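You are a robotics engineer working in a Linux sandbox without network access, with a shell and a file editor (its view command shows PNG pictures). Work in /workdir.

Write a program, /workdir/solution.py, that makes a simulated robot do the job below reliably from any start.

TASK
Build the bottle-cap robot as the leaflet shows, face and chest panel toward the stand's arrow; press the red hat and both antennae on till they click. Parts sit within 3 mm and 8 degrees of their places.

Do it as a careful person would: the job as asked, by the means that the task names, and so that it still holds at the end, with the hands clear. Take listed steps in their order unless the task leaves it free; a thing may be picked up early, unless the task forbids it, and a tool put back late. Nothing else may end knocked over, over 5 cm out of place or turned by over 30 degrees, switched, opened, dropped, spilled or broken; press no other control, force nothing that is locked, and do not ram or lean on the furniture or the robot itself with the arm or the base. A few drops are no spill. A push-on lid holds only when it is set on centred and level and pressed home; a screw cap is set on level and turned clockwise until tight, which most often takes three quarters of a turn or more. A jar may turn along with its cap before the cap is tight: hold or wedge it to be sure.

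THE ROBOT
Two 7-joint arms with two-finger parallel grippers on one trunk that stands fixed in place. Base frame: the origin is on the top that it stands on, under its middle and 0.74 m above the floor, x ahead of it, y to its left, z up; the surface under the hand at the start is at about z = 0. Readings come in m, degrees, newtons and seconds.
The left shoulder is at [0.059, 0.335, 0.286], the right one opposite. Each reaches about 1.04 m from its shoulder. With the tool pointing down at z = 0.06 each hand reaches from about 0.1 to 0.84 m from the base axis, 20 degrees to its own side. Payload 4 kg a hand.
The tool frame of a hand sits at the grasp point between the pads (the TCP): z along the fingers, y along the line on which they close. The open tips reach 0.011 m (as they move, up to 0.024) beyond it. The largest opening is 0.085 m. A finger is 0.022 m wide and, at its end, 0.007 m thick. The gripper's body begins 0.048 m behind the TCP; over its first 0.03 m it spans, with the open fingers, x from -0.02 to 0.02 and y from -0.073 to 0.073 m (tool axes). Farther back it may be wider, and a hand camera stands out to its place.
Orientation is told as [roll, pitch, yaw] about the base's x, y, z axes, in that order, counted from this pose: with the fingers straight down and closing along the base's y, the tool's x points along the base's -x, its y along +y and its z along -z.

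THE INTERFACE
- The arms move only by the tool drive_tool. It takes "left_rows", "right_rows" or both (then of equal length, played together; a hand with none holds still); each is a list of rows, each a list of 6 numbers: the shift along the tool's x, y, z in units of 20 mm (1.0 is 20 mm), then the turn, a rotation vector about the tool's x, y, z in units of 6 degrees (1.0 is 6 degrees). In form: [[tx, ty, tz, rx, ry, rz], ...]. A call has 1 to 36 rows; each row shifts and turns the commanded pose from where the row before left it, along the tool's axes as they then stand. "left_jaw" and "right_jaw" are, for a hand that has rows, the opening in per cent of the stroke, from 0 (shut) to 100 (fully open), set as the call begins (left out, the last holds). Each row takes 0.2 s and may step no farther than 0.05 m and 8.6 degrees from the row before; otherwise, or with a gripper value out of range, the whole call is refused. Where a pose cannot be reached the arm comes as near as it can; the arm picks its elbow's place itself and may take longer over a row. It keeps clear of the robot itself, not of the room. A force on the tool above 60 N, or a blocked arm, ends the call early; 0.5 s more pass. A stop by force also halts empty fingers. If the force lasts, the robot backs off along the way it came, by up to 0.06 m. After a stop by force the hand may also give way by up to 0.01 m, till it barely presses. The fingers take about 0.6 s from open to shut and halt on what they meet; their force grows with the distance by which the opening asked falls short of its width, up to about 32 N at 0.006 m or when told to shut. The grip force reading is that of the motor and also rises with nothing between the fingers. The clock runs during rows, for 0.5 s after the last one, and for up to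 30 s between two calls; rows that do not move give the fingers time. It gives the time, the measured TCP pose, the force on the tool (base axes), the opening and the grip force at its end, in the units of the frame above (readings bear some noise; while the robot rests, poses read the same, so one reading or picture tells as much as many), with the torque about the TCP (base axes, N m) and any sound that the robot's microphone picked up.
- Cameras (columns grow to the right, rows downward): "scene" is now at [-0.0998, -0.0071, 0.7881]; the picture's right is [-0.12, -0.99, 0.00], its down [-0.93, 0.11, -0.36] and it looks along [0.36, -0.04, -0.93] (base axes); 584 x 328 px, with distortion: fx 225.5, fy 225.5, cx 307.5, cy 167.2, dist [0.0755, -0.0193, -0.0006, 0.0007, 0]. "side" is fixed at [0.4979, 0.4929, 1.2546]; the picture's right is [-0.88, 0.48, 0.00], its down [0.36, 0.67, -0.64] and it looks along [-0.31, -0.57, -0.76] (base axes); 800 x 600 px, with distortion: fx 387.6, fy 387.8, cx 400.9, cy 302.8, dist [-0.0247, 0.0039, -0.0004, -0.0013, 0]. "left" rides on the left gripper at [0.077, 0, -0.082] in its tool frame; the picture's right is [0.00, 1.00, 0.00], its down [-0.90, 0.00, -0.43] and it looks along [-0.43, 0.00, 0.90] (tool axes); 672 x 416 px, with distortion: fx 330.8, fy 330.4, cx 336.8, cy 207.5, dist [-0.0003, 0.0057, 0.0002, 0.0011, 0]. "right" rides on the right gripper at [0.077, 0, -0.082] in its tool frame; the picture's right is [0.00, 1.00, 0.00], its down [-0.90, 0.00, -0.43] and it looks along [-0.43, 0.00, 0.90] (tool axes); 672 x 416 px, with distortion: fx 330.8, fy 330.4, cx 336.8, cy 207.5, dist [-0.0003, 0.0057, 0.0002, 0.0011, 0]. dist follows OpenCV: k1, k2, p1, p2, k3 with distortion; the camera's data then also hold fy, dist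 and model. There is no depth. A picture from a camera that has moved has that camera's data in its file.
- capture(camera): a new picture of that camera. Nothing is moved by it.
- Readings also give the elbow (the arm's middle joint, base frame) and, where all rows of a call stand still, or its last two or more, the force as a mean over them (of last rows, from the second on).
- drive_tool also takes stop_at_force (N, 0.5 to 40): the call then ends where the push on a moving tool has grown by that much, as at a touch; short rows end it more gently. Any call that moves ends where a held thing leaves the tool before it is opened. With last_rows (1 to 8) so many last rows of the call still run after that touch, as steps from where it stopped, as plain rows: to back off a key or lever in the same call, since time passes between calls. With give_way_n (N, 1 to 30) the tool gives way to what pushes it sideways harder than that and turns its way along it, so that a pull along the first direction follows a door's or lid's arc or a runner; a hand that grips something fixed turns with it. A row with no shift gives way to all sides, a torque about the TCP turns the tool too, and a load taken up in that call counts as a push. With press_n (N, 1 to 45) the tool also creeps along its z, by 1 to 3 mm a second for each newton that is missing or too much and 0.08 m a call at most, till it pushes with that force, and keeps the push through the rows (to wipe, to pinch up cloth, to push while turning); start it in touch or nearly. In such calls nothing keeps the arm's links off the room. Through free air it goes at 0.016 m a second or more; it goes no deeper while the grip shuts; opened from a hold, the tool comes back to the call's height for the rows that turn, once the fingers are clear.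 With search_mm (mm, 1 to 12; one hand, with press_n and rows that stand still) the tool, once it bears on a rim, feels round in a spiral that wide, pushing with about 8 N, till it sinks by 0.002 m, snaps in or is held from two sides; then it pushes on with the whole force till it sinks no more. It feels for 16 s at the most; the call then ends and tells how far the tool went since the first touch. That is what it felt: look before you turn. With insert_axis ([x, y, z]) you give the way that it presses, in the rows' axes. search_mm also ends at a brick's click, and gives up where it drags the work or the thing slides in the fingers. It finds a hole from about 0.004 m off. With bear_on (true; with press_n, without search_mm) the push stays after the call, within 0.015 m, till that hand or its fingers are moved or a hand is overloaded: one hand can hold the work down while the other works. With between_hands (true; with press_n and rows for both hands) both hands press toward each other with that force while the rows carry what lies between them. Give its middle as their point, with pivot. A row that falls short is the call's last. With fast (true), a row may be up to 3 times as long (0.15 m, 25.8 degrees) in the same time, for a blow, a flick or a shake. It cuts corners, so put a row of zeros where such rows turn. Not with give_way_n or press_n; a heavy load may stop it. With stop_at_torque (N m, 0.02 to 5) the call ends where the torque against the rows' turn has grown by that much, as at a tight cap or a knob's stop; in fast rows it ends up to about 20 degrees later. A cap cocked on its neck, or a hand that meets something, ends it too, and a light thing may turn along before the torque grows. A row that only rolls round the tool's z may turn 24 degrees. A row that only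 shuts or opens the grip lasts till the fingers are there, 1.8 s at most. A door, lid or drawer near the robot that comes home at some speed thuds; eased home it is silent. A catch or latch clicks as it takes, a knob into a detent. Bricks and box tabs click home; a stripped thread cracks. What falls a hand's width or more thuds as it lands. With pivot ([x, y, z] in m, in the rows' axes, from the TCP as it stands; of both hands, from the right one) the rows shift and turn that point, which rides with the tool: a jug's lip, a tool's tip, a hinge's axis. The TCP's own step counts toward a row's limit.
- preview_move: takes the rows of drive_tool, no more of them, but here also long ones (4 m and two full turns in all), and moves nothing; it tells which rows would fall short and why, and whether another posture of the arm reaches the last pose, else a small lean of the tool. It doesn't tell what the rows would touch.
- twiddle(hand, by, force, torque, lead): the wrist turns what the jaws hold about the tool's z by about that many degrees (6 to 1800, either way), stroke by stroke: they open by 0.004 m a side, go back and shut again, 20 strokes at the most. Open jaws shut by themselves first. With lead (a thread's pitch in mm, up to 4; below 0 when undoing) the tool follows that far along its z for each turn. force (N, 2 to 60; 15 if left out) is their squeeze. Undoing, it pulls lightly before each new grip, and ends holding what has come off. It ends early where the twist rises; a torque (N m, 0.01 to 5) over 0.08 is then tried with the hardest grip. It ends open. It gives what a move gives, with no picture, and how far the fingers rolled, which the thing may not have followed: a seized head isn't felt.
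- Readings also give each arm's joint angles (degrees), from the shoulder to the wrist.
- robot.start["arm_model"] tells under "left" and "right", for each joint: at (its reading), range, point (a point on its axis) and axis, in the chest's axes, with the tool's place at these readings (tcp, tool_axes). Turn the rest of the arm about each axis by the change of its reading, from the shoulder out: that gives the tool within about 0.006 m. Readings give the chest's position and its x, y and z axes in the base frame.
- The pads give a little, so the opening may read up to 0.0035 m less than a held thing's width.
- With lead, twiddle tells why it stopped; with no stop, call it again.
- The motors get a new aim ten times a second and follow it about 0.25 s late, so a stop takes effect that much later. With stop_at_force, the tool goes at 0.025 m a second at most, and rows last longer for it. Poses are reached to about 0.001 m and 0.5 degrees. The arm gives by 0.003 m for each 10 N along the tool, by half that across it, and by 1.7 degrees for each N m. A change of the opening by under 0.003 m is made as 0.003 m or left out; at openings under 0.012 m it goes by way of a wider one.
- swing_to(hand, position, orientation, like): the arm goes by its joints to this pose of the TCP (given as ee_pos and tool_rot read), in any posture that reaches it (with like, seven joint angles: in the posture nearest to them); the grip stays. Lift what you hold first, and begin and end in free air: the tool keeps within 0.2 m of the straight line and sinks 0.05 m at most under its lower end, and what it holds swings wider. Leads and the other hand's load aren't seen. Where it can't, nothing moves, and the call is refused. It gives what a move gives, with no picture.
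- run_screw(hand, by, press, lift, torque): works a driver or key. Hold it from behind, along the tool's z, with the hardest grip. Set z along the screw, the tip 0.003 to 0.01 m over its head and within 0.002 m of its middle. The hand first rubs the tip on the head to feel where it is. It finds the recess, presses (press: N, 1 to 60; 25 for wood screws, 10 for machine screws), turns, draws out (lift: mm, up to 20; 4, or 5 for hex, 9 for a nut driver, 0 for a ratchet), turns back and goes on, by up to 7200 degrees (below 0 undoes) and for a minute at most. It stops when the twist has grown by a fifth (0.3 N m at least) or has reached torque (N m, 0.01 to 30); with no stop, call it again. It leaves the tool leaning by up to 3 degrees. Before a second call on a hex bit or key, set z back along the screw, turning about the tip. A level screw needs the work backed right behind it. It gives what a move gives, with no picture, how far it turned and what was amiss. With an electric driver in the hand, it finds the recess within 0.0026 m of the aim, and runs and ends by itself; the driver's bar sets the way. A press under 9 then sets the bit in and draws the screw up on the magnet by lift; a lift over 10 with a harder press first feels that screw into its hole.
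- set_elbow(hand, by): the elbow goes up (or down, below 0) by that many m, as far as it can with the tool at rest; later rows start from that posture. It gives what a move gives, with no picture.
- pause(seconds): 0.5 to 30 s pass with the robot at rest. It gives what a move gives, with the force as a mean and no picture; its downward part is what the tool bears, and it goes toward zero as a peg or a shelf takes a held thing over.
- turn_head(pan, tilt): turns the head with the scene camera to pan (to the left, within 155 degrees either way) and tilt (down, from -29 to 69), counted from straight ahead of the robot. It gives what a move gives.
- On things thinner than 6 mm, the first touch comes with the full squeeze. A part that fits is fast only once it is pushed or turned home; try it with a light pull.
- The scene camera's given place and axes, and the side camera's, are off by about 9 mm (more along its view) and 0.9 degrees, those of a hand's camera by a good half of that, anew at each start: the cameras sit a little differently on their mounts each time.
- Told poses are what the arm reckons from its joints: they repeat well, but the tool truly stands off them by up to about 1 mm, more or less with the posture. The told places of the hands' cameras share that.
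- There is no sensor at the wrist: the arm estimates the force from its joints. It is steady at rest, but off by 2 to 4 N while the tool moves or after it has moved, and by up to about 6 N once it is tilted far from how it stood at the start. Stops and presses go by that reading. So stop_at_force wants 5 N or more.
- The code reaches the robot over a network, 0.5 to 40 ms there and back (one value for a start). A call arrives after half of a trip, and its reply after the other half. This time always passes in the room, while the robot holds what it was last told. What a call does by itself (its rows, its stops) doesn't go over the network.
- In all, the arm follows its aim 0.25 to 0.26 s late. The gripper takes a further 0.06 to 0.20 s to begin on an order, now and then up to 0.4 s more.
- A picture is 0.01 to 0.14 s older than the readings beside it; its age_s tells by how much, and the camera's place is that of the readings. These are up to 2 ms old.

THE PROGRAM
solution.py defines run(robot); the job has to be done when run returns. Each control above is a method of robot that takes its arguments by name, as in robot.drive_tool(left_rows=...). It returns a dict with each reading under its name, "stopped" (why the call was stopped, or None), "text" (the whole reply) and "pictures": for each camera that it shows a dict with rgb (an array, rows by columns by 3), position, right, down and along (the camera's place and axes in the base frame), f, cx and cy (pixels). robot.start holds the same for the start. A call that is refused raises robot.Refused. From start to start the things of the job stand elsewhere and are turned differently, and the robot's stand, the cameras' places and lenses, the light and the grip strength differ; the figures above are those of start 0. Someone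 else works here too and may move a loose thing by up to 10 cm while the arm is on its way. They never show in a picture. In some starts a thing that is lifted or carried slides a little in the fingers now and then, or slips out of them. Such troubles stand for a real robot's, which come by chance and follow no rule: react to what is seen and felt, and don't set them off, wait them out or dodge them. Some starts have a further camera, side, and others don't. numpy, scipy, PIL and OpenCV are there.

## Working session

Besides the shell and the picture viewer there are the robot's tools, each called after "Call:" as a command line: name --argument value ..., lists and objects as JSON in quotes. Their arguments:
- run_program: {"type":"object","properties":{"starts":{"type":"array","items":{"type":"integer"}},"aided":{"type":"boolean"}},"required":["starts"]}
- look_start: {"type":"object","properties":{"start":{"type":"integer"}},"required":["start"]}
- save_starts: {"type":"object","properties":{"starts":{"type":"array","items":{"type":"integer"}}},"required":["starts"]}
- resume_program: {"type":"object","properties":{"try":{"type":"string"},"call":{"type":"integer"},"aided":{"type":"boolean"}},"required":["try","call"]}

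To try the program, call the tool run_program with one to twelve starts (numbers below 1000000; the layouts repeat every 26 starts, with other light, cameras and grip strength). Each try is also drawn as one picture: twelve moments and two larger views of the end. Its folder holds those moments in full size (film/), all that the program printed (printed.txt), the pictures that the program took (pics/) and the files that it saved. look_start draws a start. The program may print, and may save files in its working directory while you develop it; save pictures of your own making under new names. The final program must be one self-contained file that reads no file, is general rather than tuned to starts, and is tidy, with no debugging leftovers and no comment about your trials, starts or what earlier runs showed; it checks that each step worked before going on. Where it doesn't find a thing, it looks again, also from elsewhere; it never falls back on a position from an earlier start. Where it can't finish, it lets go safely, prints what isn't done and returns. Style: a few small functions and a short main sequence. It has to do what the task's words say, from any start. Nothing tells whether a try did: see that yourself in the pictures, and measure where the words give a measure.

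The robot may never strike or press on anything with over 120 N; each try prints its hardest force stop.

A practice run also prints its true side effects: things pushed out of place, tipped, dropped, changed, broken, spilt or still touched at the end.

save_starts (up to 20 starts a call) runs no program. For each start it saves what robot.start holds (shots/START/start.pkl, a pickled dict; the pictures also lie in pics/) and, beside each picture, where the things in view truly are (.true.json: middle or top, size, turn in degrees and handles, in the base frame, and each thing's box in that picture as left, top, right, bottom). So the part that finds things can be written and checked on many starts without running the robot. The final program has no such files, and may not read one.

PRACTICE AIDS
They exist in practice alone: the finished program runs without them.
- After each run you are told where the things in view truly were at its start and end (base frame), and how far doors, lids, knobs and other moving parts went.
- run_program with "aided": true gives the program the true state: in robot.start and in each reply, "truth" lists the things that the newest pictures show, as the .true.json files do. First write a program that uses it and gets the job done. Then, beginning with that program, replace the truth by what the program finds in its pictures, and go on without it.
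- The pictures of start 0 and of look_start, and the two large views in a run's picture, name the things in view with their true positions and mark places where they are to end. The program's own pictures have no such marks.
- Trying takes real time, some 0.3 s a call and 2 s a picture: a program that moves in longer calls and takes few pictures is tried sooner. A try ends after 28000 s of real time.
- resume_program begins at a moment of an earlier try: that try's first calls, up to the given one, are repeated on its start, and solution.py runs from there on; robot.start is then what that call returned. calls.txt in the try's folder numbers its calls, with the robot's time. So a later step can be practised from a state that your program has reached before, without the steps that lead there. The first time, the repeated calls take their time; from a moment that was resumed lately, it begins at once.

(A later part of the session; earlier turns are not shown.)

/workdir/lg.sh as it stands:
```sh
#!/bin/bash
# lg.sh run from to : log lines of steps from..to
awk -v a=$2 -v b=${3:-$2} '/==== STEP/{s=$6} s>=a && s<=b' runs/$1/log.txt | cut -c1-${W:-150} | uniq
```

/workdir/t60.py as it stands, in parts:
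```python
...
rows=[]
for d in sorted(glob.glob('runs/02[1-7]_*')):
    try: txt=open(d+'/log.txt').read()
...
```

Call:
run_program --starts '[80,88,89,90,91,92,93,94,95,96,97,98]'

```text
start 80: the program ran to its end; ended at 1068 s after 763 calls; force stops 0; side effects: none; picture: runs/029_start80/film.png
truly, at the start (base frame, m): robot stand middle [0.346, -0.179, 0.051], turned 165.0 degrees; wide bottle cap middle [0.357, 0.02, 0.011], turned -91.0 degrees; blue leg piece middle [0.259, 0.016, 0.016], turned -91.0 degrees; orange leg piece middle [0.262, 0.226, 0.016], turned -91.0 degrees; robot arm middle [0.279, -0.3, 0.035], turned -90.0 degrees; wide bottle cap middle [0.358, 0.1, 0.011], turned -91.0 degrees; blue leg piece middle [0.261, 0.156, 0.016], turned -91.0 degrees; orange leg piece middle [0.26, 0.086, 0.016], turned -91.0 degrees; robot arm middle [0.242, -0.381, 0.014], turned 13.0 degrees; robot body middle [0.382, -0.353, 0.067], turned -90.0 degrees; bottle cap middle [0.36, 0.19, 0.01], turned -91.0 degrees; robot head middle [0.382, -0.5, 0.024], turned -90.0 degrees; antenna middle [0.321, -0.359, 0.01], turned -168.0 degrees; robot leaflet middle [0.625, -0.454, 0.133], turned -88.0 degrees; teal painting t-shirt middle [0.563, -0.03, 0.037], its own corners (two of the hem, then the upper outer ends) [[0.483, -0.029, 0.002], [0.557, -0.018, 0.001], [0.612, -0.123, 0.001], [0.509, 0.053, 0.001]], the middle of its top edge [0.647, -0.043, 0.005], 19% lying open; beige parts tray middle [0.334, -0.415, 0.014], turned -90.0 degrees
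truly, at the end (base frame, m): robot stand middle [0.347, -0.18, 0.051], turned 165.0 degrees; wide bottle cap middle [0.327, -0.175, 0.025], turned -103.0 degrees; robot arm middle [0.399, -0.193, 0.126], turned -20.0 degrees; blue leg piece middle [0.326, -0.175, 0.044], turned -168.0 degrees; robot arm middle [0.298, -0.167, 0.126], turned 3.0 degrees; robot body middle [0.348, -0.18, 0.143], turned 166.0 degrees; bottle cap middle [0.349, -0.181, 0.151], turned 45.0 degrees; robot head middle [0.349, -0.181, 0.177], turned 163.0 degrees; antenna middle [0.328, -0.175, 0.209], turned 119.0 degrees; antenna middle [0.37, -0.188, 0.209], turned -59.0 degrees; toothpaste cap middle [0.348, -0.18, 0.206], turned 25.0 degrees

start 88: the program ran to its end; ended at 1214 s after 747 calls; force stops 0; side effects: none; picture: runs/029_start88/film.png
truly, at the start (base frame, m): robot stand middle [0.256, -0.214, 0.051], turned 20.0 degrees; wide bottle cap middle [0.327, -0.009, 0.011], turned -89.0 degrees; blue leg piece middle [0.23, -0.016, 0.016], turned -89.0 degrees; orange leg piece middle [0.225, 0.194, 0.016], turned -89.0 degrees; robot arm middle [0.242, -0.369, 0.035], turned -93.0 degrees; wide bottle cap middle [0.326, 0.071, 0.011], turned -89.0 degrees; blue leg piece middle [0.226, 0.124, 0.016], turned -89.0 degrees; orange leg piece middle [0.228, 0.054, 0.016], turned -89.0 degrees; robot arm middle [0.187, -0.586, 0.02], turned 93.0 degrees; robot body middle [0.343, -0.427, 0.067], turned -93.0 degrees; bottle cap middle [0.323, 0.161, 0.01], turned -89.0 degrees; robot head middle [0.336, -0.574, 0.024], turned -93.0 degrees; antenna middle [0.255, -0.588, 0.01], turned 44.0 degrees; antenna middle [0.206, -0.468, 0.01],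 turned 94.0 degrees; toothpaste cap middle [0.272, -0.511, 0.013], turned 176.0 degrees; robot leaflet middle [0.55, -0.515, 0.133], turned -88.0 degrees
truly, at the end (base frame, m): robot stand middle [0.287, -0.139, 0.051], turned 23.0 degrees; wide bottle cap middle [0.307, -0.13, 0.025], turned 36.0 degrees; blue leg piece middle [0.267, -0.147, 0.044], turned 174.0 degrees; orange leg piece middle [0.307, -0.13, 0.068], turned 142.0 degrees; robot arm middle [0.239, -0.158, 0.126], turned -9.0 degrees; wide bottle cap middle [0.267, -0.147, 0.025], turned -112.0 degrees; blue leg piece middle [0.307, -0.13, 0.044], turned -166.0 degrees; orange leg piece middle [0.267, -0.147, 0.068], turned 151.0 degrees; robot arm middle [0.335, -0.118, 0.126], turned 36.0 degrees; robot body middle [0.287, -0.139, 0.143], turned 23.0 degrees; bottle cap middle [0.287, -0.139, 0.151], turned 61.0 degrees; robot head middle [0.287, -0.139, 0.177], turned 23.0 degrees; antenna middle [0.266, -0.147, 0.209], turned 131.0 degrees; antenna middle [0.307, -0.13, 0.209], turned 35.0 degrees; toothpaste cap middle [0.287, -0.139, 0.206], turned 3.0 degrees

start 89: the program ran to its end; ended at 1376 s after 804 calls; force stops 0; side effects: none; picture: runs/029_start89/film.png
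truly, at the start (base frame, m): robot stand middle [0.233, 0.01, 0.051], turned -59.0 degrees; wide bottle cap middle [0.325, 0.189, 0.011], turned -80.0 degrees; blue leg piece middle [0.229, 0.168, 0.016], turned -80.0 degrees; orange leg piece middle [0.193, 0.375, 0.016], turned -80.0 degrees; robot arm middle [0.229, -0.15, 0.035], turned -90.0 degrees; wide bottle cap middle [0.311, 0.268, 0.011], turned -80.0 degrees; blue leg piece middle [0.205, 0.306, 0.016], turned -80.0 degrees; orange leg piece middle [0.217, 0.237, 0.016], turned -80.0 degrees; robot arm middle [0.07, -0.196, 0.01], turned -84.0 degrees; robot body middle [0.332, -0.203, 0.067], turned -90.0 degrees; bottle cap middle [0.296, 0.357, 0.01], turned -80.0 degrees; robot head middle [0.332, -0.35, 0.024], turned -90.0 degrees; antenna middle [0.145, -0.212, 0.006], turned -13.0 degrees; antenna middle [0.271, -0.274, 0.01], turned 58.0 degrees; toothpaste cap middle [0.188, -0.364, 0.013], turned 83.0 degrees; robot leaflet middle [0.535, -0.267, 0.133], turned -97.0 degrees
truly, at the end (base frame, m): robot stand middle [0.233, 0.009, 0.051], turned -60.0 degrees; wide bottle cap middle [0.223, 0.029, 0.025], turned 169.0 degrees; blue leg piece middle [0.222, 0.028, 0.044], turned 162.0 degrees; robot arm middle [0.206, 0.055, 0.126], turned -73.0 degrees; wide bottle cap middle [0.245, -0.01, 0.025], turned -111.0 degrees; blue leg piece middle [0.245, -0.01, 0.044], turned 135.0 degrees; robot arm middle [0.26, -0.036, 0.126], turned -116.0 degrees; robot body middle [0.233, 0.01, 0.143], turned -60.0 degrees; robot head middle [0.233, 0.011, 0.177], turned -62.0 degrees; antenna middle [0.222, 0.03, 0.209], turned 27.0 degrees; antenna middle [0.243, -0.009, 0.209], turned 117.0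 degrees; toothpaste cap middle [0.233, 0.01, 0.206], turned 76.0 degrees

start 90: the program ran to its end; ended at 1197 s after 780 calls; force stops 0; side effects: none; picture: runs/029_start90/film.png
truly, at the start (base frame, m): robot stand middle [0.317, -0.212, 0.051], turned 115.0 degrees; wide bottle cap middle [0.326, -0.004, 0.011], turned -81.0 degrees; blue leg piece middle [0.23, -0.024, 0.016], turned -81.0 degrees; orange leg piece middle [0.196, 0.183, 0.016], turned -81.0 degrees; robot arm middle [0.237, -0.361, 0.035], turned -93.0 degrees; wide bottle cap middle [0.313, 0.075, 0.011], turned -81.0 degrees; blue leg piece middle [0.207, 0.114, 0.016], turned -81.0 degrees; orange leg piece middle [0.218, 0.045, 0.016], turned -81.0 degrees; robot body middle [0.337, -0.419, 0.067], turned -93.0 degrees; bottle cap middle [0.298, 0.164, 0.01], turned -81.0 degrees; robot head middle [0.329, -0.566, 0.024], turned -93.0 degrees; antenna middle [0.259, -0.536, 0.01], turned 55.0 degrees; antenna middle [0.272, -0.486, 0.01], turned -55.0 degrees; teal painting t-shirt middle [0.513, -0.079, 0.037], its own corners (two of the hem, then the upper outer ends) [[0.433, -0.078, 0.002], [0.507, -0.068, 0.001], [0.562, -0.173, 0.001], [0.459, 0.004, 0.001]], the middle of its top edge [0.597, -0.093, 0.005], 19% lying open; robot leaflet middle [0.534, -0.468, 0.133], turned -86.0 degrees; grey parts tray middle [0.262, 0.087, 0.007], turned -81.0 degrees
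truly, at the end (base frame, m): robot stand middle [0.318, -0.213, 0.051], turned 114.0 degrees; wide bottle cap middle [0.309, -0.192, 0.025], turned 146.0 degrees; robot arm middle [0.34, -0.261, 0.126], turned -20.0 degrees; wide bottle cap middle [0.328, -0.233, 0.025], turned -131.0 degrees; blue leg piece middle [0.309, -0.193, 0.044], turned 152.0 degrees; robot arm middle [0.296, -0.165, 0.126], turned 36.0 degrees; robot body middle [0.318, -0.213, 0.143], turned 114.0 degrees; robot head middle [0.318, -0.213, 0.177], turned 112.0 degrees; antenna middle [0.327, -0.234, 0.209], turned -92.0 degrees; antenna middle [0.31, -0.193, 0.209], turned -23.0 degrees; toothpaste cap middle [0.318, -0.213, 0.206], turned -76.0 degrees

start 91: the program ran to its end; ended at 1214 s after 760 calls; force stops 0; side effects: none; picture: runs/029_start91/film.png
truly, at the start (base frame, m): robot stand middle [0.213, 0.046, 0.051], turned -19.0 degrees; wide bottle cap middle [0.333, 0.196, 0.011], turned -90.0 degrees; blue leg piece middle [0.235, 0.192, 0.016], turned -90.0 degrees; orange leg piece middle [0.237, 0.402, 0.016], turned -90.0 degrees; robot arm middle [0.229, -0.15, 0.035], turned -90.0 degrees; wide bottle cap middle [0.334, 0.276, 0.011], turned -90.0 degrees; blue leg piece middle [0.236, 0.332, 0.016], turned -90.0 degrees; orange leg piece middle [0.236, 0.262, 0.016], turned -90.0 degrees; robot arm middle [0.16, -0.27, 0.017], turned -38.0 degrees; robot body middle [0.332, -0.203, 0.067], turned -90.0 degrees; bottle cap middle [0.334, 0.366, 0.01], turned -90.0 degrees; robot head middle [0.332, -0.35, 0.024], turned -90.0 degrees; antenna middle [0.223, -0.351, 0.01], turned 54.0 degrees; antenna middle [0.277, -0.247, 0.01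], turned -167.0 degrees; toothpaste cap middle [0.092, -0.257, 0.009], turned 18.0 degrees; robot leaflet middle [0.539, -0.215, 0.133], turned -94.0 degrees
truly, at the end (base frame, m): robot stand middle [0.213, 0.046, 0.051], turned -19.0 degrees; wide bottle cap middle [0.191, 0.053, 0.025], turned -35.0 degrees; blue leg piece middle [0.191, 0.053, 0.044], turned -67.0 degrees; robot arm middle [0.162, 0.063, 0.126], turned 174.0 degrees; wide bottle cap middle [0.233, 0.038, 0.025], turned -14.0 degrees; robot arm middle [0.261, 0.028, 0.126], turned -74.0 degrees; robot body middle [0.212, 0.046, 0.143], turned -20.0 degrees; robot head middle [0.211, 0.046, 0.177], turned -19.0 degrees; antenna middle [0.19, 0.053, 0.209], turned -32.0 degrees; antenna middle [0.232, 0.039, 0.209], turned -57.0 degrees; toothpaste cap middle [0.212, 0.046, 0.206], turned -15.0 degrees

start 92: the program ran to its end; ended at 1195 s after 732 calls; force stops 0; side effects: none; picture: runs/029_start92/film.png
truly, at the start (base frame, m): robot stand middle [0.283, 0.025, 0.051], turned 23.0 degrees; wide bottle cap middle [0.306, 0.166, 0.011], turned -98.0 degrees; blue leg piece middle [0.208, 0.175, 0.016], turned -98.0 degrees; orange leg piece middle [0.238, 0.383, 0.016], turned -98.0 degrees; robot arm middle [0.229, -0.15, 0.035], turned -90.0 degrees; wide bottle cap middle [0.317, 0.246, 0.011], turned -98.0 degrees; blue leg piece middle [0.228, 0.314, 0.016], turned -98.0 degrees; orange leg piece middle [0.218, 0.245, 0.016], turned -98.0 degrees; robot arm middle [0.161, -0.382, 0.018], turned -115.0 degrees; robot body middle [0.332, -0.203, 0.067], turned -90.0 degrees; bottle cap middle [0.33, 0.335, 0.01], turned -98.0 degrees; robot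 head middle [0.332, -0.35, 0.024], turned -90.0 degrees; antenna middle [0.162, -0.216, 0.006], turned 155.0 degrees; antenna middle [0.07, -0.248, 0.006], turned 173.0 degrees; toothpaste cap middle [0.254, -0.278, 0.013], turned -56.0 degrees; teal painting t-shirt middle [0.513, 0.12, 0.037], its own corners (two of the hem, then the upper outer ends) [[0.433, 0.121, 0.002], [0.507, 0.132, 0.001], [0.562, 0.027, 0.001], [0.459, 0.203, 0.001]], the middle of its top edge [0.597, 0.107, 0.005], 19% lying open
truly, at the end (base frame, m): robot stand middle [0.283, 0.026, 0.051], turned 23.0 degrees; wide bottle cap middle [0.263, 0.017, 0.025], turned 172.0 degrees; blue leg piece middle [0.263, 0.017, 0.044], turned -18.0 degrees; robot arm middle [0.236, 0.005, 0.126], turned 124.0 degrees; robot body middle [0.284, 0.026, 0.143], turned 23.0 degrees; robot head middle [0.283, 0.025, 0.177], turned 25.0 degrees; antenna middle [0.303, 0.035, 0.209], turned 129.0 degrees; antenna middle [0.263, 0.016, 0.209], turned -128.0 degrees; toothpaste cap middle [0.284, 0.026, 0.206], turned 143.0 degrees

start 93: the program ran to its end; ended at 1121 s after 710 calls; force stops 0; side effects: none; picture: runs/029_start93/film.png
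truly, at the start (base frame, m): robot stand middle [0.229, 0.003, 0.051], turned 137.0 degrees; wide bottle cap middle [0.326, 0.194, 0.011], turned -85.0 degrees; blue leg piece middle [0.229, 0.181, 0.016], turned -85.0 degrees; orange leg piece middle [0.212, 0.391, 0.016], turned -85.0 degrees; robot arm middle [0.231, -0.149, 0.035], turned -91.0 degrees; wide bottle cap middle [0.32, 0.274, 0.011], turned -85.0 degrees; blue leg piece middle [0.218, 0.321, 0.016], turned -85.0 degrees; orange leg piece middle [0.224, 0.251, 0.016], turned -85.0 degrees; robot arm middle [0.214, -0.23, 0.014], turned -126.0 degrees; robot body middle [0.333, -0.204, 0.067], turned -91.0 degrees; bottle cap middle [0.313, 0.364, 0.01], turned -85.0 degrees; robot head middle [0.33, -0.351, 0.024], turned -91.0 degrees; antenna middle [0.268, -0.313, 0.01], turned 16.0 degrees; antenna middle [0.159, -0.302, 0.011], turned 175.0 degrees; toothpaste cap middle [0.256, -0.254, 0.013], turned -104.0 degrees; robot leaflet middle [0.544, -0.225, 0.133], turned -84.0 degrees
truly, at the end (base frame, m): robot stand middle [0.229, 0.002, 0.051], turned 137.0 degrees; wide bottle cap middle [0.245, -0.013, 0.025], turned 179.0 degrees; blue leg piece middle [0.245, -0.013, 0.044], turned 115.0 degrees; orange leg piece middle [0.213, 0.016, 0.068], turned 118.0 degrees; robot arm middle [0.268, -0.033, 0.126], turned -110.0 degrees; wide bottle cap middle [0.212, 0.017, 0.025], turned -43.0 degrees; blue leg piece middle [0.213, 0.017, 0.044], turned 112.0 degrees; robot arm middle [0.19, 0.037, 0.126], turned -90.0 degrees; robot body middle [0.229, 0.002, 0.143], turned 137.0 degrees; bottle cap middle [0.23, 0.002, 0.151], turned 102.0 degrees; robot head middle [0.23, 0.002, 0.177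], turned 139.0 degrees; antenna middle [0.247, -0.012, 0.209], turned -52.0 degrees; antenna middle [0.213, 0.016, 0.209], turned -110.0 degrees; toothpaste cap middle [0.229, 0.002, 0.206], turned 55.0 degrees

start 94: the program ran to its end; ended at 1130 s after 697 calls; force stops 0; side effects: none; picture: runs/029_start94/film.png
truly, at the start (base frame, m): robot stand middle [0.26, 0.037, 0.051], turned -148.0 degrees; wide bottle cap middle [0.333, 0.199, 0.011], turned -87.0 degrees; blue leg piece middle [0.236, 0.188, 0.016], turned -87.0 degrees; orange leg piece middle [0.223, 0.398, 0.016], turned -87.0 degrees; robot arm middle [0.244, -0.156, 0.035], turned -93.0 degrees; wide bottle cap middle [0.329, 0.279, 0.011], turned -87.0 degrees; blue leg piece middle [0.228, 0.328, 0.016], turned -87.0 degrees; orange leg piece middle [0.232, 0.258, 0.016], turned -87.0 degrees; robot arm middle [0.12, -0.238, 0.01], turned -162.0 degrees; robot body middle [0.344, -0.215, 0.067], turned -93.0 degrees; bottle cap middle [0.323, 0.369, 0.01], turned -87.0 degrees; robot head middle [0.336, -0.362, 0.024], turned -93.0 degrees; antenna middle [0.28, -0.254, 0.01], turned -63.0 degrees; antenna middle [0.224, -0.244, 0.01], turned 44.0 degrees; toothpaste cap middle [0.272, -0.405, 0.013], turned -179.0 degrees; robot leaflet middle [0.563, -0.301, 0.133], turned -92.0 degrees
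truly, at the end (base frame, m): robot stand middle [0.261, 0.037, 0.051], turned -148.0 degrees; wide bottle cap middle [0.28, 0.048, 0.025], turned -118.0 degrees; blue leg piece middle [0.28, 0.049, 0.044], turned -171.0 degrees; orange leg piece middle [0.241, 0.025, 0.068], turned -110.0 degrees; robot arm middle [0.305, 0.065, 0.126], turned 67.0 degrees; wide bottle cap middle [0.243, 0.026, 0.025], turned 122.0 degrees; blue leg piece middle [0.242, 0.025, 0.044], turned -146.0 degrees; orange leg piece middle [0.28, 0.049, 0.068], turned 151.0 degrees; robot arm middle [0.215, 0.01, 0.126], turned 138.0 degrees; robot body middle [0.26, 0.038, 0.143], turned -148.0 degrees; robot head middle [0.26, 0.038, 0.177], turned -146.0 degrees; antenna middle [0.278, 0.05, 0.209], turned 38.0 degrees; antenna middle [0.242, 0.026, 0.209], turned -16.0 degrees; toothpaste cap middle [0.26, 0.038, 0.206], turned 160.0 degrees

start 95: the program ran to its end; ended at 1180 s after 793 calls; force stops 0; side effects: none; picture: runs/029_start95/film.png
truly, at the start (base frame, m): robot stand middle [0.297, -0.185, 0.051], turned 76.0 degrees; wide bottle cap middle [0.304, -0.004, 0.011], turned -93.0 degrees; blue leg piece middle [0.205, -0.003, 0.016], turned -93.0 degrees; orange leg piece middle [0.218, 0.207, 0.016], turned -93.0 degrees; robot arm middle [0.229, -0.35, 0.035], turned -90.0 degrees; wide bottle cap middle [0.308, 0.076, 0.011], turned -93.0 degrees; blue leg piece middle [0.214, 0.137, 0.016], turned -93.0 degrees; orange leg piece middle [0.21, 0.067, 0.016], turned -93.0 degrees; robot body middle [0.332, -0.403, 0.067], turned -90.0 degrees; bottle cap middle [0.313, 0.166, 0.01], turned -93.0 degrees; robot head middle [0.332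, -0.55, 0.024], turned -90.0 degrees; toothpaste cap middle [0.272, -0.576, 0.013], turned -170.0 degrees; robot leaflet middle [0.554, -0.511, 0.133], turned -97.0 degrees; teal painting t-shirt middle [0.513, -0.079, 0.037], its own corners (two of the hem, then the upper outer ends) [[0.433, -0.078, 0.002], [0.507, -0.068, 0.001], [0.562, -0.173, 0.001], [0.459, 0.004, 0.001]], the middle of its top edge [0.597, -0.093, 0.005], 19% lying open; beige parts tray middle [0.284, -0.465, 0.014], turned -90.0 degrees; grey parts tray middle [0.261, 0.099, 0.007], turned -93.0 degrees
truly, at the end (base frame, m): robot stand middle [0.297, -0.186, 0.051], turned 76.0 degrees; wide bottle cap middle [0.303, -0.165, 0.025], turned -20.0 degrees; blue leg piece middle [0.292, -0.208, 0.044], turned 176.0 degrees; robot arm middle [0.284, -0.239, 0.126], turned -55.0 degrees; wide bottle cap middle [0.291, -0.207, 0.025], turned -95.0 degrees; blue leg piece middle [0.302, -0.165, 0.044], turned 72.0 degrees; robot arm middle [0.309, -0.136, 0.126], turned 42.0 degrees; robot body middle [0.297, -0.187, 0.143], turned 76.0 degrees; robot head middle [0.297, -0.188, 0.177], turned 76.0 degrees; antenna middle [0.302, -0.166, 0.209], turned 112.0 degrees; antenna middle [0.292, -0.209, 0.209], turned -63.0 degrees; toothpaste cap middle [0.297, -0.187, 0.206], turned 26.0 degrees

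start 96: the program ran to its end; ended at 1155 s after 746 calls; force stops 0; side effects: none; picture: runs/029_start96/film.png
truly, at the start (base frame, m): robot stand middle [0.297, -0.189, 0.051], turned 2.0 degrees; wide bottle cap middle [0.306, -0.009, 0.011], turned -97.0 degrees; blue leg piece middle [0.208, -0.003, 0.016], turned -97.0 degrees; orange leg piece middle [0.232, 0.206, 0.016], turned -97.0 degrees; robot arm middle [0.232, -0.356, 0.035], turned -91.0 degrees; wide bottle cap middle [0.315, 0.07, 0.011], turned -97.0 degrees; blue leg piece middle [0.224, 0.136, 0.016], turned -97.0 degrees; orange leg piece middle [0.216, 0.067, 0.016], turned -97.0 degrees; robot body middle [0.335, -0.411, 0.067], turned -91.0 degrees; bottle cap middle [0.325, 0.16, 0.01], turned -97.0 degrees; robot head middle [0.332, -0.558, 0.024], turned -91.0 degrees; antenna middle [0.267, -0.554, 0.01], turned 162.0 degrees; teal painting t-shirt middle [0.513, -0.079, 0.037], its own corners (two of the hem, then the upper outer ends) [[0.433, -0.078, 0.002], [0.507, -0.068, 0.001], [0.562, -0.173, 0.001], [0.459, 0.004, 0.001]], the middle of its top edge [0.597, -0.093, 0.005], 19% lying open; robot leaflet middle [0.574, -0.428, 0.133], turned -89.0 degrees; beige parts tray middle [0.286, -0.472, 0.014], turned -91.0 degrees; grey parts tray middle [0.27, 0.096, 0.007], turned -97.0 degrees
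truly, at the end (base frame, m): robot stand middle [0.296, -0.189, 0.051], turned 2.0 degrees; wide bottle cap middle [0.318, -0.188, 0.025], turned 47.0 degrees; blue leg piece middle [0.274, -0.189, 0.044], turned -5.0 degrees; orange leg piece middle [0.318, -0.188, 0.068], turned 6.0 degrees; robot arm middle [0.241, -0.19, 0.126], turned -45.0 degrees; wide bottle cap middle [0.274, -0.189, 0.025], turned 169.0 degrees; blue leg piece middle [0.318, -0.188, 0.044], turned 17.0 degrees; orange leg piece middle [0.274, -0.189, 0.068], turned -94.0 degrees; robot arm middle [0.348, -0.187, 0.126], turned 14.0 degrees; robot body middle [0.295, -0.188, 0.143], turned 2.0 degrees; robot head middle [0.294, -0.188, 0.177], turned 5.0 degrees; antenna middle [0.272, -0.19, 0.209], turned 143.0 degrees; antenna middle [0.316, -0.186, 0.209], turned 69.0 degrees; toothpaste cap middle [0.295, -0.188, 0.206], turned -121.0 degrees

start 97: the program ran to its end; ended at 978 s after 670 calls; force stops 0; side effects: none; picture: runs/029_start97/film.png
truly, at the start (base frame, m): robot stand middle [0.362, -0.172, 0.051], turned 33.0 degrees; wide bottle cap middle [0.358, 0.036, 0.011], turned -98.0 degrees; blue leg piece middle [0.26, 0.045, 0.016], turned -98.0 degrees; orange leg piece middle [0.288, 0.253, 0.016], turned -98.0 degrees; robot arm middle [0.279, -0.3, 0.035], turned -90.0 degrees; wide bottle cap middle [0.369, 0.116, 0.011], turned -98.0 degrees; blue leg piece middle [0.279, 0.183, 0.016], turned -98.0 degrees; orange leg piece middle [0.27, 0.114, 0.016], turned -98.0 degrees; robot arm middle [0.309, -0.445, 0.014], turned -180.0 degrees; robot body middle [0.382, -0.353, 0.067], turned -90.0 degrees; bottle cap middle [0.381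, 0.205, 0.01], turned -98.0 degrees; robot head middle [0.382, -0.5, 0.024], turned -90.0 degrees; antenna middle [0.25, -0.48, 0.01], turned 103.0 degrees; toothpaste cap middle [0.188, -0.369, 0.009], turned -174.0 degrees; teal painting t-shirt middle [0.563, -0.029, 0.037], its own corners (two of the hem, then the upper outer ends) [[0.483, -0.028, 0.002], [0.557, -0.018, 0.001], [0.612, -0.123, 0.001], [0.509, 0.054, 0.001]], the middle of its top edge [0.647, -0.043, 0.005], 19% lying open; grey parts tray middle [0.324, 0.142, 0.007], turned -98.0 degrees
truly, at the end (base frame, m): robot stand middle [0.364, -0.172, 0.051], turned 33.0 degrees; wide bottle cap middle [0.382, -0.16, 0.025], turned -82.0 degrees; blue leg piece middle [0.345, -0.184, 0.044], turned 42.0 degrees; orange leg piece middle [0.383, -0.16, 0.068], turned -105.0 degrees; robot arm middle [0.32, -0.202, 0.126], turned 57.0 degrees; wide bottle cap middle [0.345, -0.184, 0.025], turned 79.0 degrees; blue leg piece middle [0.382, -0.16, 0.044], turned -180.0 degrees; orange leg piece middle [0.346, -0.184, 0.068], turned -109.0 degrees; robot arm middle [0.407, -0.144, 0.126], turned 88.0 degrees; robot body middle [0.364, -0.173, 0.143], turned 34.0 degrees; bottle cap middle [0.364, -0.173, 0.151], turned -54.0 degrees; robot head middle [0.364, -0.172, 0.177], turned 32.0 degrees; antenna middle [0.345, -0.184, 0.209], turned -98.0 degrees; antenna middle [0.382, -0.16, 0.209], turned 53.0 degrees; toothpaste cap middle [0.364, -0.173, 0.206], turned -126.0 degrees
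solution.py:1722: RuntimeWarning: invalid value encountered in arccos
  lambda b, plan: _p('TAKE', plan.thing.kind.name, plan.arm.side, 'cost %.1f' % plan.cost, _b(plan.thing.pose, plan.thing.shape.middle), 'tilt %.0f/%.0f' % tuple(np.degrees(np.arccos(-t.tool[2, 2])) for t in (plan.take, plan.put)), 'w %.1f open %.1f' % (plan.grip.width, plan.take.opening)))

start 98: the program ran to its end; ended at 1180 s after 782 calls; force stops 0; side effects: none; picture: runs/029_start98/film.png
truly, at the start (base frame, m): robot stand middle [0.346, -0.185, 0.051], turned 129.0 degrees; robot body middle [0.332, -0.403, 0.067], turned -90.0 degrees; robot head middle [0.332, -0.55, 0.024], turned -90.0 degrees; teal painting t-shirt middle [0.513, -0.079, 0.037], its own corners (two of the hem, then the upper outer ends) [[0.433, -0.078, 0.002], [0.507, -0.068, 0.001], [0.562, -0.173, 0.001], [0.459, 0.004, 0.001]], the middle of its top edge [0.597, -0.093, 0.005], 19% lying open; robot leaflet middle [0.537, -0.404, 0.133], turned -89.0 degrees; beige parts tray middle [0.284, -0.465, 0.014], turned -90.0 degrees; grey parts tray middle [0.262, 0.079, 0.007], turned -88.0 degrees
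truly, at the end (base frame, m): robot stand middle [0.346, -0.185, 0.051], turned 129.0 degrees; robot arm middle [0.379, -0.226, 0.126], turned 6.0 degrees; robot arm middle [0.312, -0.144, 0.126], turned 52.0 degrees; robot body middle [0.345, -0.185, 0.143], turned 129.0 degrees; bottle cap middle [0.345, -0.185, 0.151], turned 142.0 degrees; robot head middle [0.346, -0.185, 0.177], turned 127.0 degrees; antenna middle [0.332, -0.168, 0.209], turned 116.0 degrees; antenna middle [0.359, -0.203, 0.209], turned -63.0 degrees; toothpaste cap middle [0.345, -0.185, 0.206], turned -179.0 degrees
```

```bash
cd /workdir; for r in runs/029_*; do echo "## $r $(grep END $r/log.txt) $(cat $r/printed.txt | grep -v 'Warning\|lambda' | head -2)"; awk '/==== STEP/{s=$6} /SNAG|DRAG|thud|pop|blocked|in place False|not seen|passed its limit/{print s": "$0}' $r/log.txt | cut -c1-140; done; sed -i "s/02\[1-7\]_/029_/" t60.py; python t60.py | cut -c1-170 | head -14
```

```text
## runs/029_start80 [763 1068s #165] END cpu 90 pictures 165 
9: [376 554s #88] SNAG there is no room to take the arm that way
## runs/029_start88 [747 1214s #162] END cpu 134 pictures 162 
1: [109 257s #30] SNAG the stand is not where it was
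1: [121 278s #33] SNAG the wide cap slipped out of the fingers
9: [409 674s #97] SNAG the arm is not where it was
## runs/029_start89 [804 1376s #167] END cpu 341 pictures 167 
13: [560 866s #124] SNAG the fingers did not close on the antenna
13: [604 969s #130] SNAG the fingers did not close on the antenna
13: [615 980s #133] SNAG the antenna is not where it was
13: [629 1036s #136] SNAG the antenna is not where it was
## runs/029_start90 [779 1197s #168] END cpu 101 pictures 168 
14: [628 928s #139]     swing_to ['heard: thud'] stopped (right hand): the held thing left the tool; the commanded pose is now the measured 
14: [628 928s #139] SNAG the antenna slipped out of the fingers
14: [673 1002s #148]     swing_to ['heard: thud'] stopped (right hand): the held thing left the tool; the commanded pose is now the measured
14: [673 1002s #148] SNAG the antenna slipped out of the fingers
14: [702 1054s #154] SNAG the antenna is not where it was
## runs/029_start91 [757 1214s #160] END cpu 152 pictures 160 
2: [114 222s #29] SNAG the wide cap is not where it was
14: [702 1100s #151] in place False [149, 150] [-2.5 -2.6  0. ] [-0.8  0.4  1.9] 0.70/60 0.86/64
14: [741 1174s #157] SNAG the head does not face the way of the arrow
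## runs/029_start92 [732 1195s #156] END cpu 124 pictures 156 
14: [624 968s #137] DRAG antenna [ 161.6 -216.2    4.8] yaw -115.5 tilt 90.2 10.113051494288786 (array([-18.06,   8.6 ,   0.  ]),)
14: [679 1105s #146] SNAG there is no room to take the antenna that way
## runs/029_start93 [710 1121s #156] END cpu 103 pictures 156 
14: [641 1020s #141] held not seen
14: [660 1036s #145] held not seen
14: [673 1049s #148] SNAG the antenna slipped out of the fingers
14: [680 1055s #150] in place False [148, 149] [-2.6 -0.6  1.6] [-0.1 -0.4  1.5] 0.89/39 0.94/61
## runs/029_start94 [696 1130s #150] END cpu 112 pictures 150 
14: [601 922s #133] DRAG antenna [ 223.2 -244.2    9. ] yaw -46.5 tilt 89.9 12.056964702238 (array([-16.01,  -8.29,   0.  ]),)
## runs/029_start95 [792 1180s #156] END cpu 91 pictures 156 
14: [715 1042s #148] SNAG the antenna does not click
14: [739 1068s #148] SNAG the antenna does not click
14: [778 1140s #153] SNAG the head does not face the way of the arrow
## runs/029_start96 [746 1155s #153] END cpu 105 pictures 153 
13: [629 967s #134] SNAG the antenna does not click
## runs/029_start97 [669 978s #143] END cpu 101 pictures 143 
## runs/029_start98 [781 1180s #168] END cpu 125 pictures 168 
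13: [604 964s #132] held not seen
13: [622 980s #136] held not seen
13: [666 1019s #146] held not seenTraceback (most recent call last):
  File "/workdir/t60.py", line 21, in <module>
    rows.append((round(view,2),taps,ok and ok.group(1),d[5:],int(m.group(1))-1,re.search(r'tilt (\d+/\d+)',blk).group(1),np.round(P[:3,3],0),m.group(2)))
                                                                               ^^^^^^^^^^^^^^^^^^^^^^^^^^^^^^^^^^^^^^
AttributeError: 'NoneType' object has no attribute 'group'
```

```bash
cd /workdir; f() { W=130 ./lg.sh $1 $2 $2 | grep -v '^       ' | grep -v 'locate\|review' | sed -n ${3:-1,40}p; echo; }; f 029_start93 14 1,60; f 029_start98 13 1,70
```

```text
[583 921s #131] ==== STEP 14 antenna
[583 921s #131] TAKE antenna right cost 13.1 [ 160.5 -304.2   11.3] yaw -160.7 tilt 110.3 tilt 35/45 w 11.6 open 25.6
[596 959s #134]   push short 0.5 [ 0.3 -0.4 -0. ] z 31.6 load -1.0 open 25.5
[598 961s #134] taken, opening 12.0
[598 961s #134] LAY DOWN
[602 972s #134]   push short 0.5 [0.1 0.5 0.1] z 31.0 load 0.9 open 12.0
[604 974s #134] TAKE antenna right cost 7.9 [ 335.5 -226.3   10.9] yaw 89.0 tilt 90.1 tilt 45/45 w 11.6 open 25.6
[619 996s #137]   push short 0.6 [ 0.  -0.6  0. ] z 32.4 load -1.1 open 25.5
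[621 998s #137] taken, opening 11.5
[629 1009s #139] held moved [-0.5 -0.  -0.2] [-0.4 -0.6 -0.1] 0.93/60
[632 1012s #140] held moved [-0.4 -0.  -0.2] [-0.4  0.3  0. ] 0.80/60
[635 1015s #140]   push short 0.4 [0.3 0.3 0.2] z 235.6 load 1.2 open 11.5
[636 1016s #140]   push short 1.6 [0.3 0.2 1.6] z 235.0 load 4.4 open 11.5
[637 1017s #140]   push short 3.1 [0.1 0.3 3.1] z 234.5 load 7.6 open 11.5
[638 1018s #140]   push short 4.7 [-0.6  0.2  4.7] z 234.1 load 11.9 open 11.5
[639 1019s #140] pressed False [227.9   3.5 234.4]
[641 1020s #141] held not seen
[648 1026s #143] held moved [0.2 0.6 0.2] [-2.   0.6  1.9] 0.93/54
[651 1028s #144] held moved [0.1 0.6 0.2] [-1.8  0.1  2.1] 0.66/54
[654 1032s #144]   push short 0.7 [-0.2 -0.6 -0.4] z 235.4 load 1.6 open 11.3
[655 1032s #144]   push short 0.8 [-0.   0.1  0.8] z 234.6 load 4.5 open 11.3
[656 1033s #144]   push short 2.5 [-0.1  0.5  2.4] z 234.2 load 7.2 open 11.3
[657 1034s #144]   push short 4.4 [-0.8  0.7  4.3] z 234.1 load 12.1 open 11.3
[658 1035s #144] pressed False [226.8   3.8 234.4]
[660 1036s #145] held not seen
[667 1043s #147] held moved [0.2 0.2 0.1] [-1.   1.7  0.5] 0.93/56
[670 1045s #148] held moved [0.2 0.2 0.2] [-0.6 -0.1  0.7] 0.63/54
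[673 1049s #148]     drive_tool [] stopped in row 4 (right hand): the held thing left the tool; the commanded pose is now the meas
[673 1049s #148] SNAG the antenna slipped out of the fingers
[680 1055s #150] in place False [148, 149] [-2.6 -0.6  1.6] [-0.1 -0.4  1.5] 0.89/39 0.94/61
[683 1060s #151] in place True [148, 149, 150] [ 0.2 -0.6  1.4] [-0.5 -0.8  0.5] 0.87/42 0.86/64 0.91/47
[686 1071s #151]   push short 1.8 [-0.1  0.9  1.6] z 253.6 load 4.7 open 0.0
[687 1072s #151]   push short 3.6 [0.1 1.1 3.4] z 253.4 load 6.3 open 0.0
[688 1073s #151]     drive_tool ['heard: snap'] None
[688 1073s #151]   push short 4.5 [0.2 1.9 4.1] z 252.1 load 8.7 open 0.0
[689 1074s #151] pressed True [213.7  17.9 252.6]
[696 1080s #153] in place True [151, 152] [-0.2  0.2  1.1] [0.5 0.1 0. ] 0.82/50 0.79/45
[710 1121s #156] END cpu 103 pictures 156

[549 842s #122] ==== STEP 13 antenna
[549 842s #122] TAKE antenna right cost 9.4 [ 198.2 -520.2    9.8] yaw -165.9 tilt 89.9 tilt 15/15 w 11.6 open 19.6
[562 893s #125]   push short 0.6 [-0.4  0.3  0.3] z 34.5 load 0.0 open 25.9
[564 896s #125] taken, opening 11.5
[564 896s #125] LAY DOWN
[568 914s #125]   push short 0.7 [ 0.1 -0.1  0.7] z 34.5 load 1.0 open 11.5
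[570 916s #125] TAKE antenna right cost 7.1 [ 302.4 -565.1   13.1] yaw 44.9 tilt 90.0 tilt 15/75 w 11.6 open 25.6
[583 941s #128]   push short 0.6 [-0.3  0.4  0.4] z 34.1 load -0.9 open 25.6
[585 944s #128] taken, opening 11.5
[593 955s #130] held moved [-0.3  0.  -0.1] [ 0.  -0.1 -0.1] 0.74/54
[596 957s #131] held moved [-0.2  0.  -0.1] [ 0.  -0.1 -0.1] 0.71/54
[599 961s #131]   push short 0.7 [0.4 0.1 0.6] z 213.6 load 0.0 open 11.5
[600 962s #131]   push short 2.3 [ 0.5 -0.3  2.2] z 213.2 load 4.7 open 11.5
[601 963s #131]   push short 4.1 [ 0.7 -1.1  3.9] z 212.9 load 9.3 open 11.5
[602 963s #131] pressed False [ 364.8 -224.5  213.5]
[604 964s #132] held not seen
[611 971s #134] held moved [-0.1  0.   0. ] [ 0.  -0.1 -0.1] 0.74/56
[614 973s #135] held moved [-0.1  0.   0. ] [ 0.  -0.1 -0.1] 0.68/57
[617 976s #135]   push short 1.0 [-0.2 -0.5  0.8] z 213.9 load -0.7 open 11.5
[618 977s #135]   push short 2.5 [ 0.  -0.9  2.3] z 213.4 load 3.3 open 11.5
[619 978s #135]   push short 4.4 [ 0.1 -1.5  4.1] z 213.2 load 9.3 open 11.5
[620 979s #135] pressed False [ 364.  -223.6  213.7]
[622 980s #136] held not seen
[629 986s #138] held moved [-0.  0.  0.] [ 0.  -0.1 -0.1] 0.75/57
[632 988s #139] held moved [-0.  0.  0.] [ 0.  -0.1 -0. ] 0.68/57
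[635 992s #139]   push short 5.1 [ 0.3 -1.   5. ] z 218.0 load 12.1 open 11.5
[642 998s #141] held moved [-0. -0.  0.] [ 0.  -0.1 -0. ] 0.71/56
[645 1000s #142] held moved [-0.  0.  0.] [ 0.  0. -0.] 0.70/57
[648 1004s #142]     drive_tool [] stopped in row 4 (right hand): the force on the tool changed by as much as was asked; the comma
[648 1004s #142]   push short 5.4 [ 0.1 -0.8  5.4] z 218.4 load 0.0 open 11.5
[655 1010s #144] held moved [-0.1  0.   0. ] [ 0.   0.4 -0.1] 0.76/56
[658 1012s #145] held moved [-0.1 -0.   0. ] [ 0.   0.5 -0. ] 0.70/56
[661 1015s #145]   push short 1.0 [-0.5  0.1  0.9] z 213.6 load 0.5 open 11.5
[662 1016s #145]   push short 2.5 [-0.3 -0.3  2.5] z 213.2 load 5.7 open 11.5
[663 1017s #145]   push short 4.1 [-0.1 -1.2  3.9] z 212.6 load 10.2 open 11.5
[664 1018s #145] pressed False [ 363.1 -224.6  213.5]
[666 1019s #146] held not seen
[673 1025s #148] held moved [-0.1  0.   0. ] [ 0.   0.2 -0. ] 0.75/56
[676 1027s #149] held moved [-0.  0.  0.] [-0.   0.1  0. ] 0.72/55
[679 1031s #149]   push short 1.5 [-1.2  0.5  0.7] z 213.5 load -0.5 open 11.5
[680 1031s #149]   push short 2.5 [-0.9 -0.5  2.3] z 213.1 load 3.9 open 11.5
[681 1032s #149]   push short 4.5 [-0.8 -0.7  4.3] z 213.1 load 8.5 open 11.5
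[682 1033s #149]   push short 6.2 [-0.8 -1.3  6. ] z 212.8 load 12.6 open 11.5
[683 1034s #149] pressed False [ 361.3 -225.3  214.1]
[690 1040s #151] held moved [-0. -0.  0.] [ 0.   0.2 -0. ] 0.75/56
[693 1042s #152] held moved [-0.  0.  0.] [-0.   0.1  0. ] 0.71/55
[696 1046s #152]   push short 1.5 [-1.  -0.2  1.1] z 213.7 load 0.7 open 11.5
[697 1046s #152]   push short 3.0 [-1.1 -0.3  2.8] z 213.4 load 5.7 open 11.5
[698 1048s #152]   push short 4.5 [-0.9 -1.   4.3] z 212.9 load 10.5 open 11.5
[699 1048s #152] pressed False [ 362.  -225.2  213.5]
[701 1049s #153] held moved [ 0.1 -0.1  0. ] [-0. -0.  0.] 0.35/55
[708 1056s #155] in place True [153, 154] [-0.4 -0.1  0.9] [-0.   0.1  0.7] 0.87/69 0.83/81
[711 1067s #155]   push short 1.6 [ 0.5 -0.3  1.5] z 253.8 load 2.9 open 0.0
[712 1068s #155]   push short 3.3 [ 1.2 -0.1  3.1] z 253.4 load 6.2 open 0.0
[713 1068s #155]   push short 4.9 [1.7 0.1 4.6] z 252.9 load 9.2 open 0.0
[714 1069s #155]     drive_tool ['heard: snap'] None
[714 1069s #155]   push short 6.1 [2.  0.4 5.8] z 252.1 load 13.5 open 0.0
[715 1070s #155] pressed True [ 358.8 -204.5  253. ]
[722 1076s #157] in place True [155, 156] [0.  0.2 1. ] [ 0.2 -0.1  0.2] 0.89/48 0.85/43
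```

```bash
cd /workdir; f() { W=130 ./lg.sh $1 $2 $2 | grep -v '^       ' | grep -v 'locate\|review' | sed -n ${3:-1,40}p; echo; }; f 029_start95 14 8,90; f 029_start88 1 1,22
```

```text
[652 961s #142]   push short 0.7 [-0.2 -0.4 -0.5] z 32.2 load 2.6 open 25.6
[654 963s #142] taken, opening 11.6
[664 979s #144] held moved [-0.4  0.1 -0.3] [ 0.  -0.4  0.1] 0.81/48
[667 981s #145] held moved [-0.4  0.1 -0.4] [ 0.  -0.2  0.1] 0.79/48
[670 985s #145]   push short 0.5 [ 0.  -0.3 -0.4] z 214.6 load 0.4 open 11.6
[671 986s #145]   push short 1.0 [ 0.2 -0.3  0.9] z 213.9 load 3.2 open 11.6
[672 987s #145]   push short 2.5 [ 0.5 -0.2  2.4] z 213.4 load 7.9 open 11.6
[673 988s #145]   push short 3.8 [ 0.2 -0.   3.8] z 212.8 load 10.6 open 11.6
[674 988s #145] pressed False [ 291.  -144.3  213.3]
[676 989s #146] held moved [-0.  -0.  -0.1] [ 0.  -0.4  0. ] 0.83/48
[685 997s #148] in place True [146, 147] [0.1 0.3 1.7] [ 0.4 -0.3 -0.4] 0.81/65 0.89/69
[693 1019s #148]   push short 0.5 [-0.2 -0.3  0.4] z 253.6 load 2.3 open 0.0
[694 1020s #148]   push short 2.1 [-0.1 -0.2  2.1] z 253.3 load 4.1 open 0.0
[695 1021s #148]   push short 3.7 [ 0.5 -0.5  3.7] z 252.9 load 6.6 open 0.0
[696 1022s #148]   push short 5.2 [ 0.1 -0.5  5.2] z 252.4 load 8.7 open 0.0
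[697 1022s #148]   push short 7.5 [ 0.3 -0.5  7.5] z 252.7 load 11.0 open 0.0
[698 1023s #148]   push short 9.2 [ 0.2 -0.9  9.2] z 252.4 load 13.8 open 0.0
[699 1024s #148]   push short 11.2 [ 0.4 -1.4 11.1] z 252.3 load 16.8 open 0.0
[700 1025s #148]   push short 13.2 [ 1.1 -1.8 13.1] z 252.3 load 19.2 open 0.0
[701 1026s #148]   push short 15.2 [ 1.5 -1.8 15. ] z 252.2 load 21.7 open 0.0
[702 1027s #148]   push short 16.6 [ 1.  -1.7 16.5] z 251.7 load 26.1 open 0.0
[703 1028s #148]   push short 18.7 [ 1.5 -1.8 18.6] z 251.8 load 26.6 open 0.0
[704 1029s #148]   push short 20.6 [ 1.9 -1.7 20.5] z 251.7 load 29.9 open 0.0
[705 1030s #148]   push short 22.7 [ 2.2 -1.9 22.5] z 251.7 load 33.1 open 0.0
[706 1031s #148]   push short 24.7 [ 2.6 -2.  24.5] z 251.7 load 35.8 open 0.0
[707 1032s #148]   push short 26.7 [ 2.7 -2.1 26.5] z 251.7 load 37.0 open 0.0
[708 1032s #148]   push short 28.7 [ 3.2 -2.4 28.4] z 251.6 load 41.6 open 0.0
[709 1034s #148]   push short 30.7 [ 3.5 -2.9 30.4] z 251.6 load 43.6 open 0.0
[710 1034s #148]   push short 32.7 [ 3.5 -3.1 32.4] z 251.6 load 45.3 open 0.0
[711 1035s #148]   push short 34.6 [ 3.7 -3.2 34.3] z 251.5 load 47.8 open 0.0
[712 1036s #148]   push short 36.7 [ 4.1 -3.3 36.3] z 251.5 load 50.8 open 0.0
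[713 1039s #148] pressed False [ 297.2 -165.   253.2]
[715 1042s #148] SNAG the antenna does not click
[718 1046s #148]   push short 0.8 [-0.1 -0.8  0.2] z 253.4 load 3.0 open 0.0
[719 1047s #148]   push short 2.0 [ 0.2 -0.8  1.9] z 253.1 load 5.1 open 0.0
[720 1048s #148]   push short 3.6 [ 0.7 -0.4  3.5] z 252.7 load 6.7 open 0.0
[721 1049s #148]   push short 5.3 [ 0.1 -0.7  5.3] z 252.5 load 8.6 open 0.0
[722 1050s #148]   push short 6.9 [ 0.2 -1.3  6.8] z 252.0 load 12.2 open 0.0
[723 1051s #148]   push short 8.9 [ 0.7 -1.8  8.7] z 251.9 load 14.9 open 0.0
[724 1052s #148]   push short 11.0 [ 1.  -2.3 10.7] z 251.9 load 16.6 open 0.0
[725 1052s #148]   push short 12.9 [ 1.8 -2.5 12.6] z 251.8 load 21.0 open 0.0
[726 1053s #148]   push short 15.0 [ 2.1 -2.4 14.7] z 251.9 load 22.4 open 0.0
[727 1054s #148]   push short 17.0 [ 2.  -2.4 16.7] z 251.9 load 25.8 open 0.0
[728 1055s #148]   push short 19.0 [ 2.3 -2.7 18.7] z 251.9 load 28.6 open 0.0
[729 1056s #148]   push short 20.9 [ 2.3 -2.8 20.6] z 251.8 load 32.1 open 0.0
[730 1057s #148]   push short 22.8 [ 2.4 -2.6 22.5] z 251.7 load 34.4 open 0.0
[731 1058s #148]   push short 24.8 [ 2.7 -2.8 24.5] z 251.7 load 38.1 open 0.0
[732 1059s #148]   push short 26.7 [ 3.  -2.9 26.4] z 251.6 load 40.1 open 0.0
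[733 1060s #148]   push short 28.7 [ 3.4 -3.1 28.4] z 251.6 load 43.1 open 0.0
[734 1061s #148]   push short 30.8 [ 3.7 -3.4 30.4] z 251.6 load 45.9 open 0.0
[735 1062s #148]   push short 32.8 [ 4.  -3.8 32.4] z 251.6 load 48.7 open 0.0
[736 1062s #148]   push short 34.8 [ 4.5 -3.9 34.3] z 251.5 load 51.6 open 0.0
[737 1065s #148] pressed False [ 298.7 -166.   253.3]
[739 1068s #148] SNAG the antenna does not click
[742 1072s #148]   push short 1.0 [ 0.2 -1.   0.2] z 253.4 load 2.3 open 0.0
[743 1073s #148]   push short 2.1 [ 0.5 -0.9  1.9] z 253.1 load 4.5 open 0.0
[744 1074s #148]   push short 3.8 [ 0.8 -1.   3.6] z 252.8 load 6.8 open 0.0
[745 1075s #148]   push short 5.6 [ 0.7 -1.3  5.4] z 252.6 load 8.1 open 0.0
[746 1076s #148]   push short 7.2 [ 1.1 -2.   6.9] z 252.1 load 12.0 open 0.0
[747 1076s #148]   push short 9.3 [ 0.9 -2.5  8.9] z 252.1 load 14.6 open 0.0
[748 1077s #148]   push short 11.2 [ 1.3 -2.9 10.8] z 252.0 load 17.1 open 0.0
[749 1078s #148]     drive_tool ['heard: snap'] None
[749 1078s #148]   push short 12.4 [ 1.9 -1.7 12.2] z 251.4 load 19.5 open 0.0
[750 1080s #148] pressed True [ 298.6 -165.7  252.5]
[757 1086s #150] in place True [148, 149] [-0.1 -0.3  0.4] [ 0.2 -0.3  0.5] 0.84/51 0.72/48
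[775 1137s #153]   push short 0.9 [-0.1 -0.2 -0.9] z 195.9 load 0.8 open 56.8
[777 1139s #153]   push short 0.6 [0.4 0.  0.4] z 197.2 load 0.8 open 42.0
[778 1140s #153] SNAG the head does not face the way of the arrow
[792 1180s #156] END cpu 91 pictures 156

[66 124s #18] ==== STEP 1 wide cap
[66 124s #18] TAKE wide cap left cost 3.1 [324.8  71.2  11.3] yaw -4.6 tilt 0.1 tilt 0/0 w 38.0 open 52.0
[78 174s #21]   push short 0.2 [-0.   0.2 -0.1] z 31.2 load 1.4 open 52.4
[80 177s #21] taken, opening 37.7
[87 193s #23] held moved [-0.2  0.1 -0.2] [ 0. -0. -0.] 0.85/86
[109 257s #30] SNAG the stand is not where it was
[115 272s #32] held moved [-0.2  0.1 -0.2] [ 0.   0.1 -0. ] 0.91/86
[118 274s #33] held moved [-0.2  0.1 -0.2] [ 0.   0.1 -0. ] 0.90/86
[121 278s #33]     drive_tool [] stopped in row 4 (left hand): the held thing left the tool; the commanded pose is now the measure
[121 278s #33] SNAG the wide cap slipped out of the fingers
[128 284s #35] in place True [33, 34] [ 0.6 -0.2 -0.4] [0.2 0.  0.9] 0.79/51 0.73/55
```

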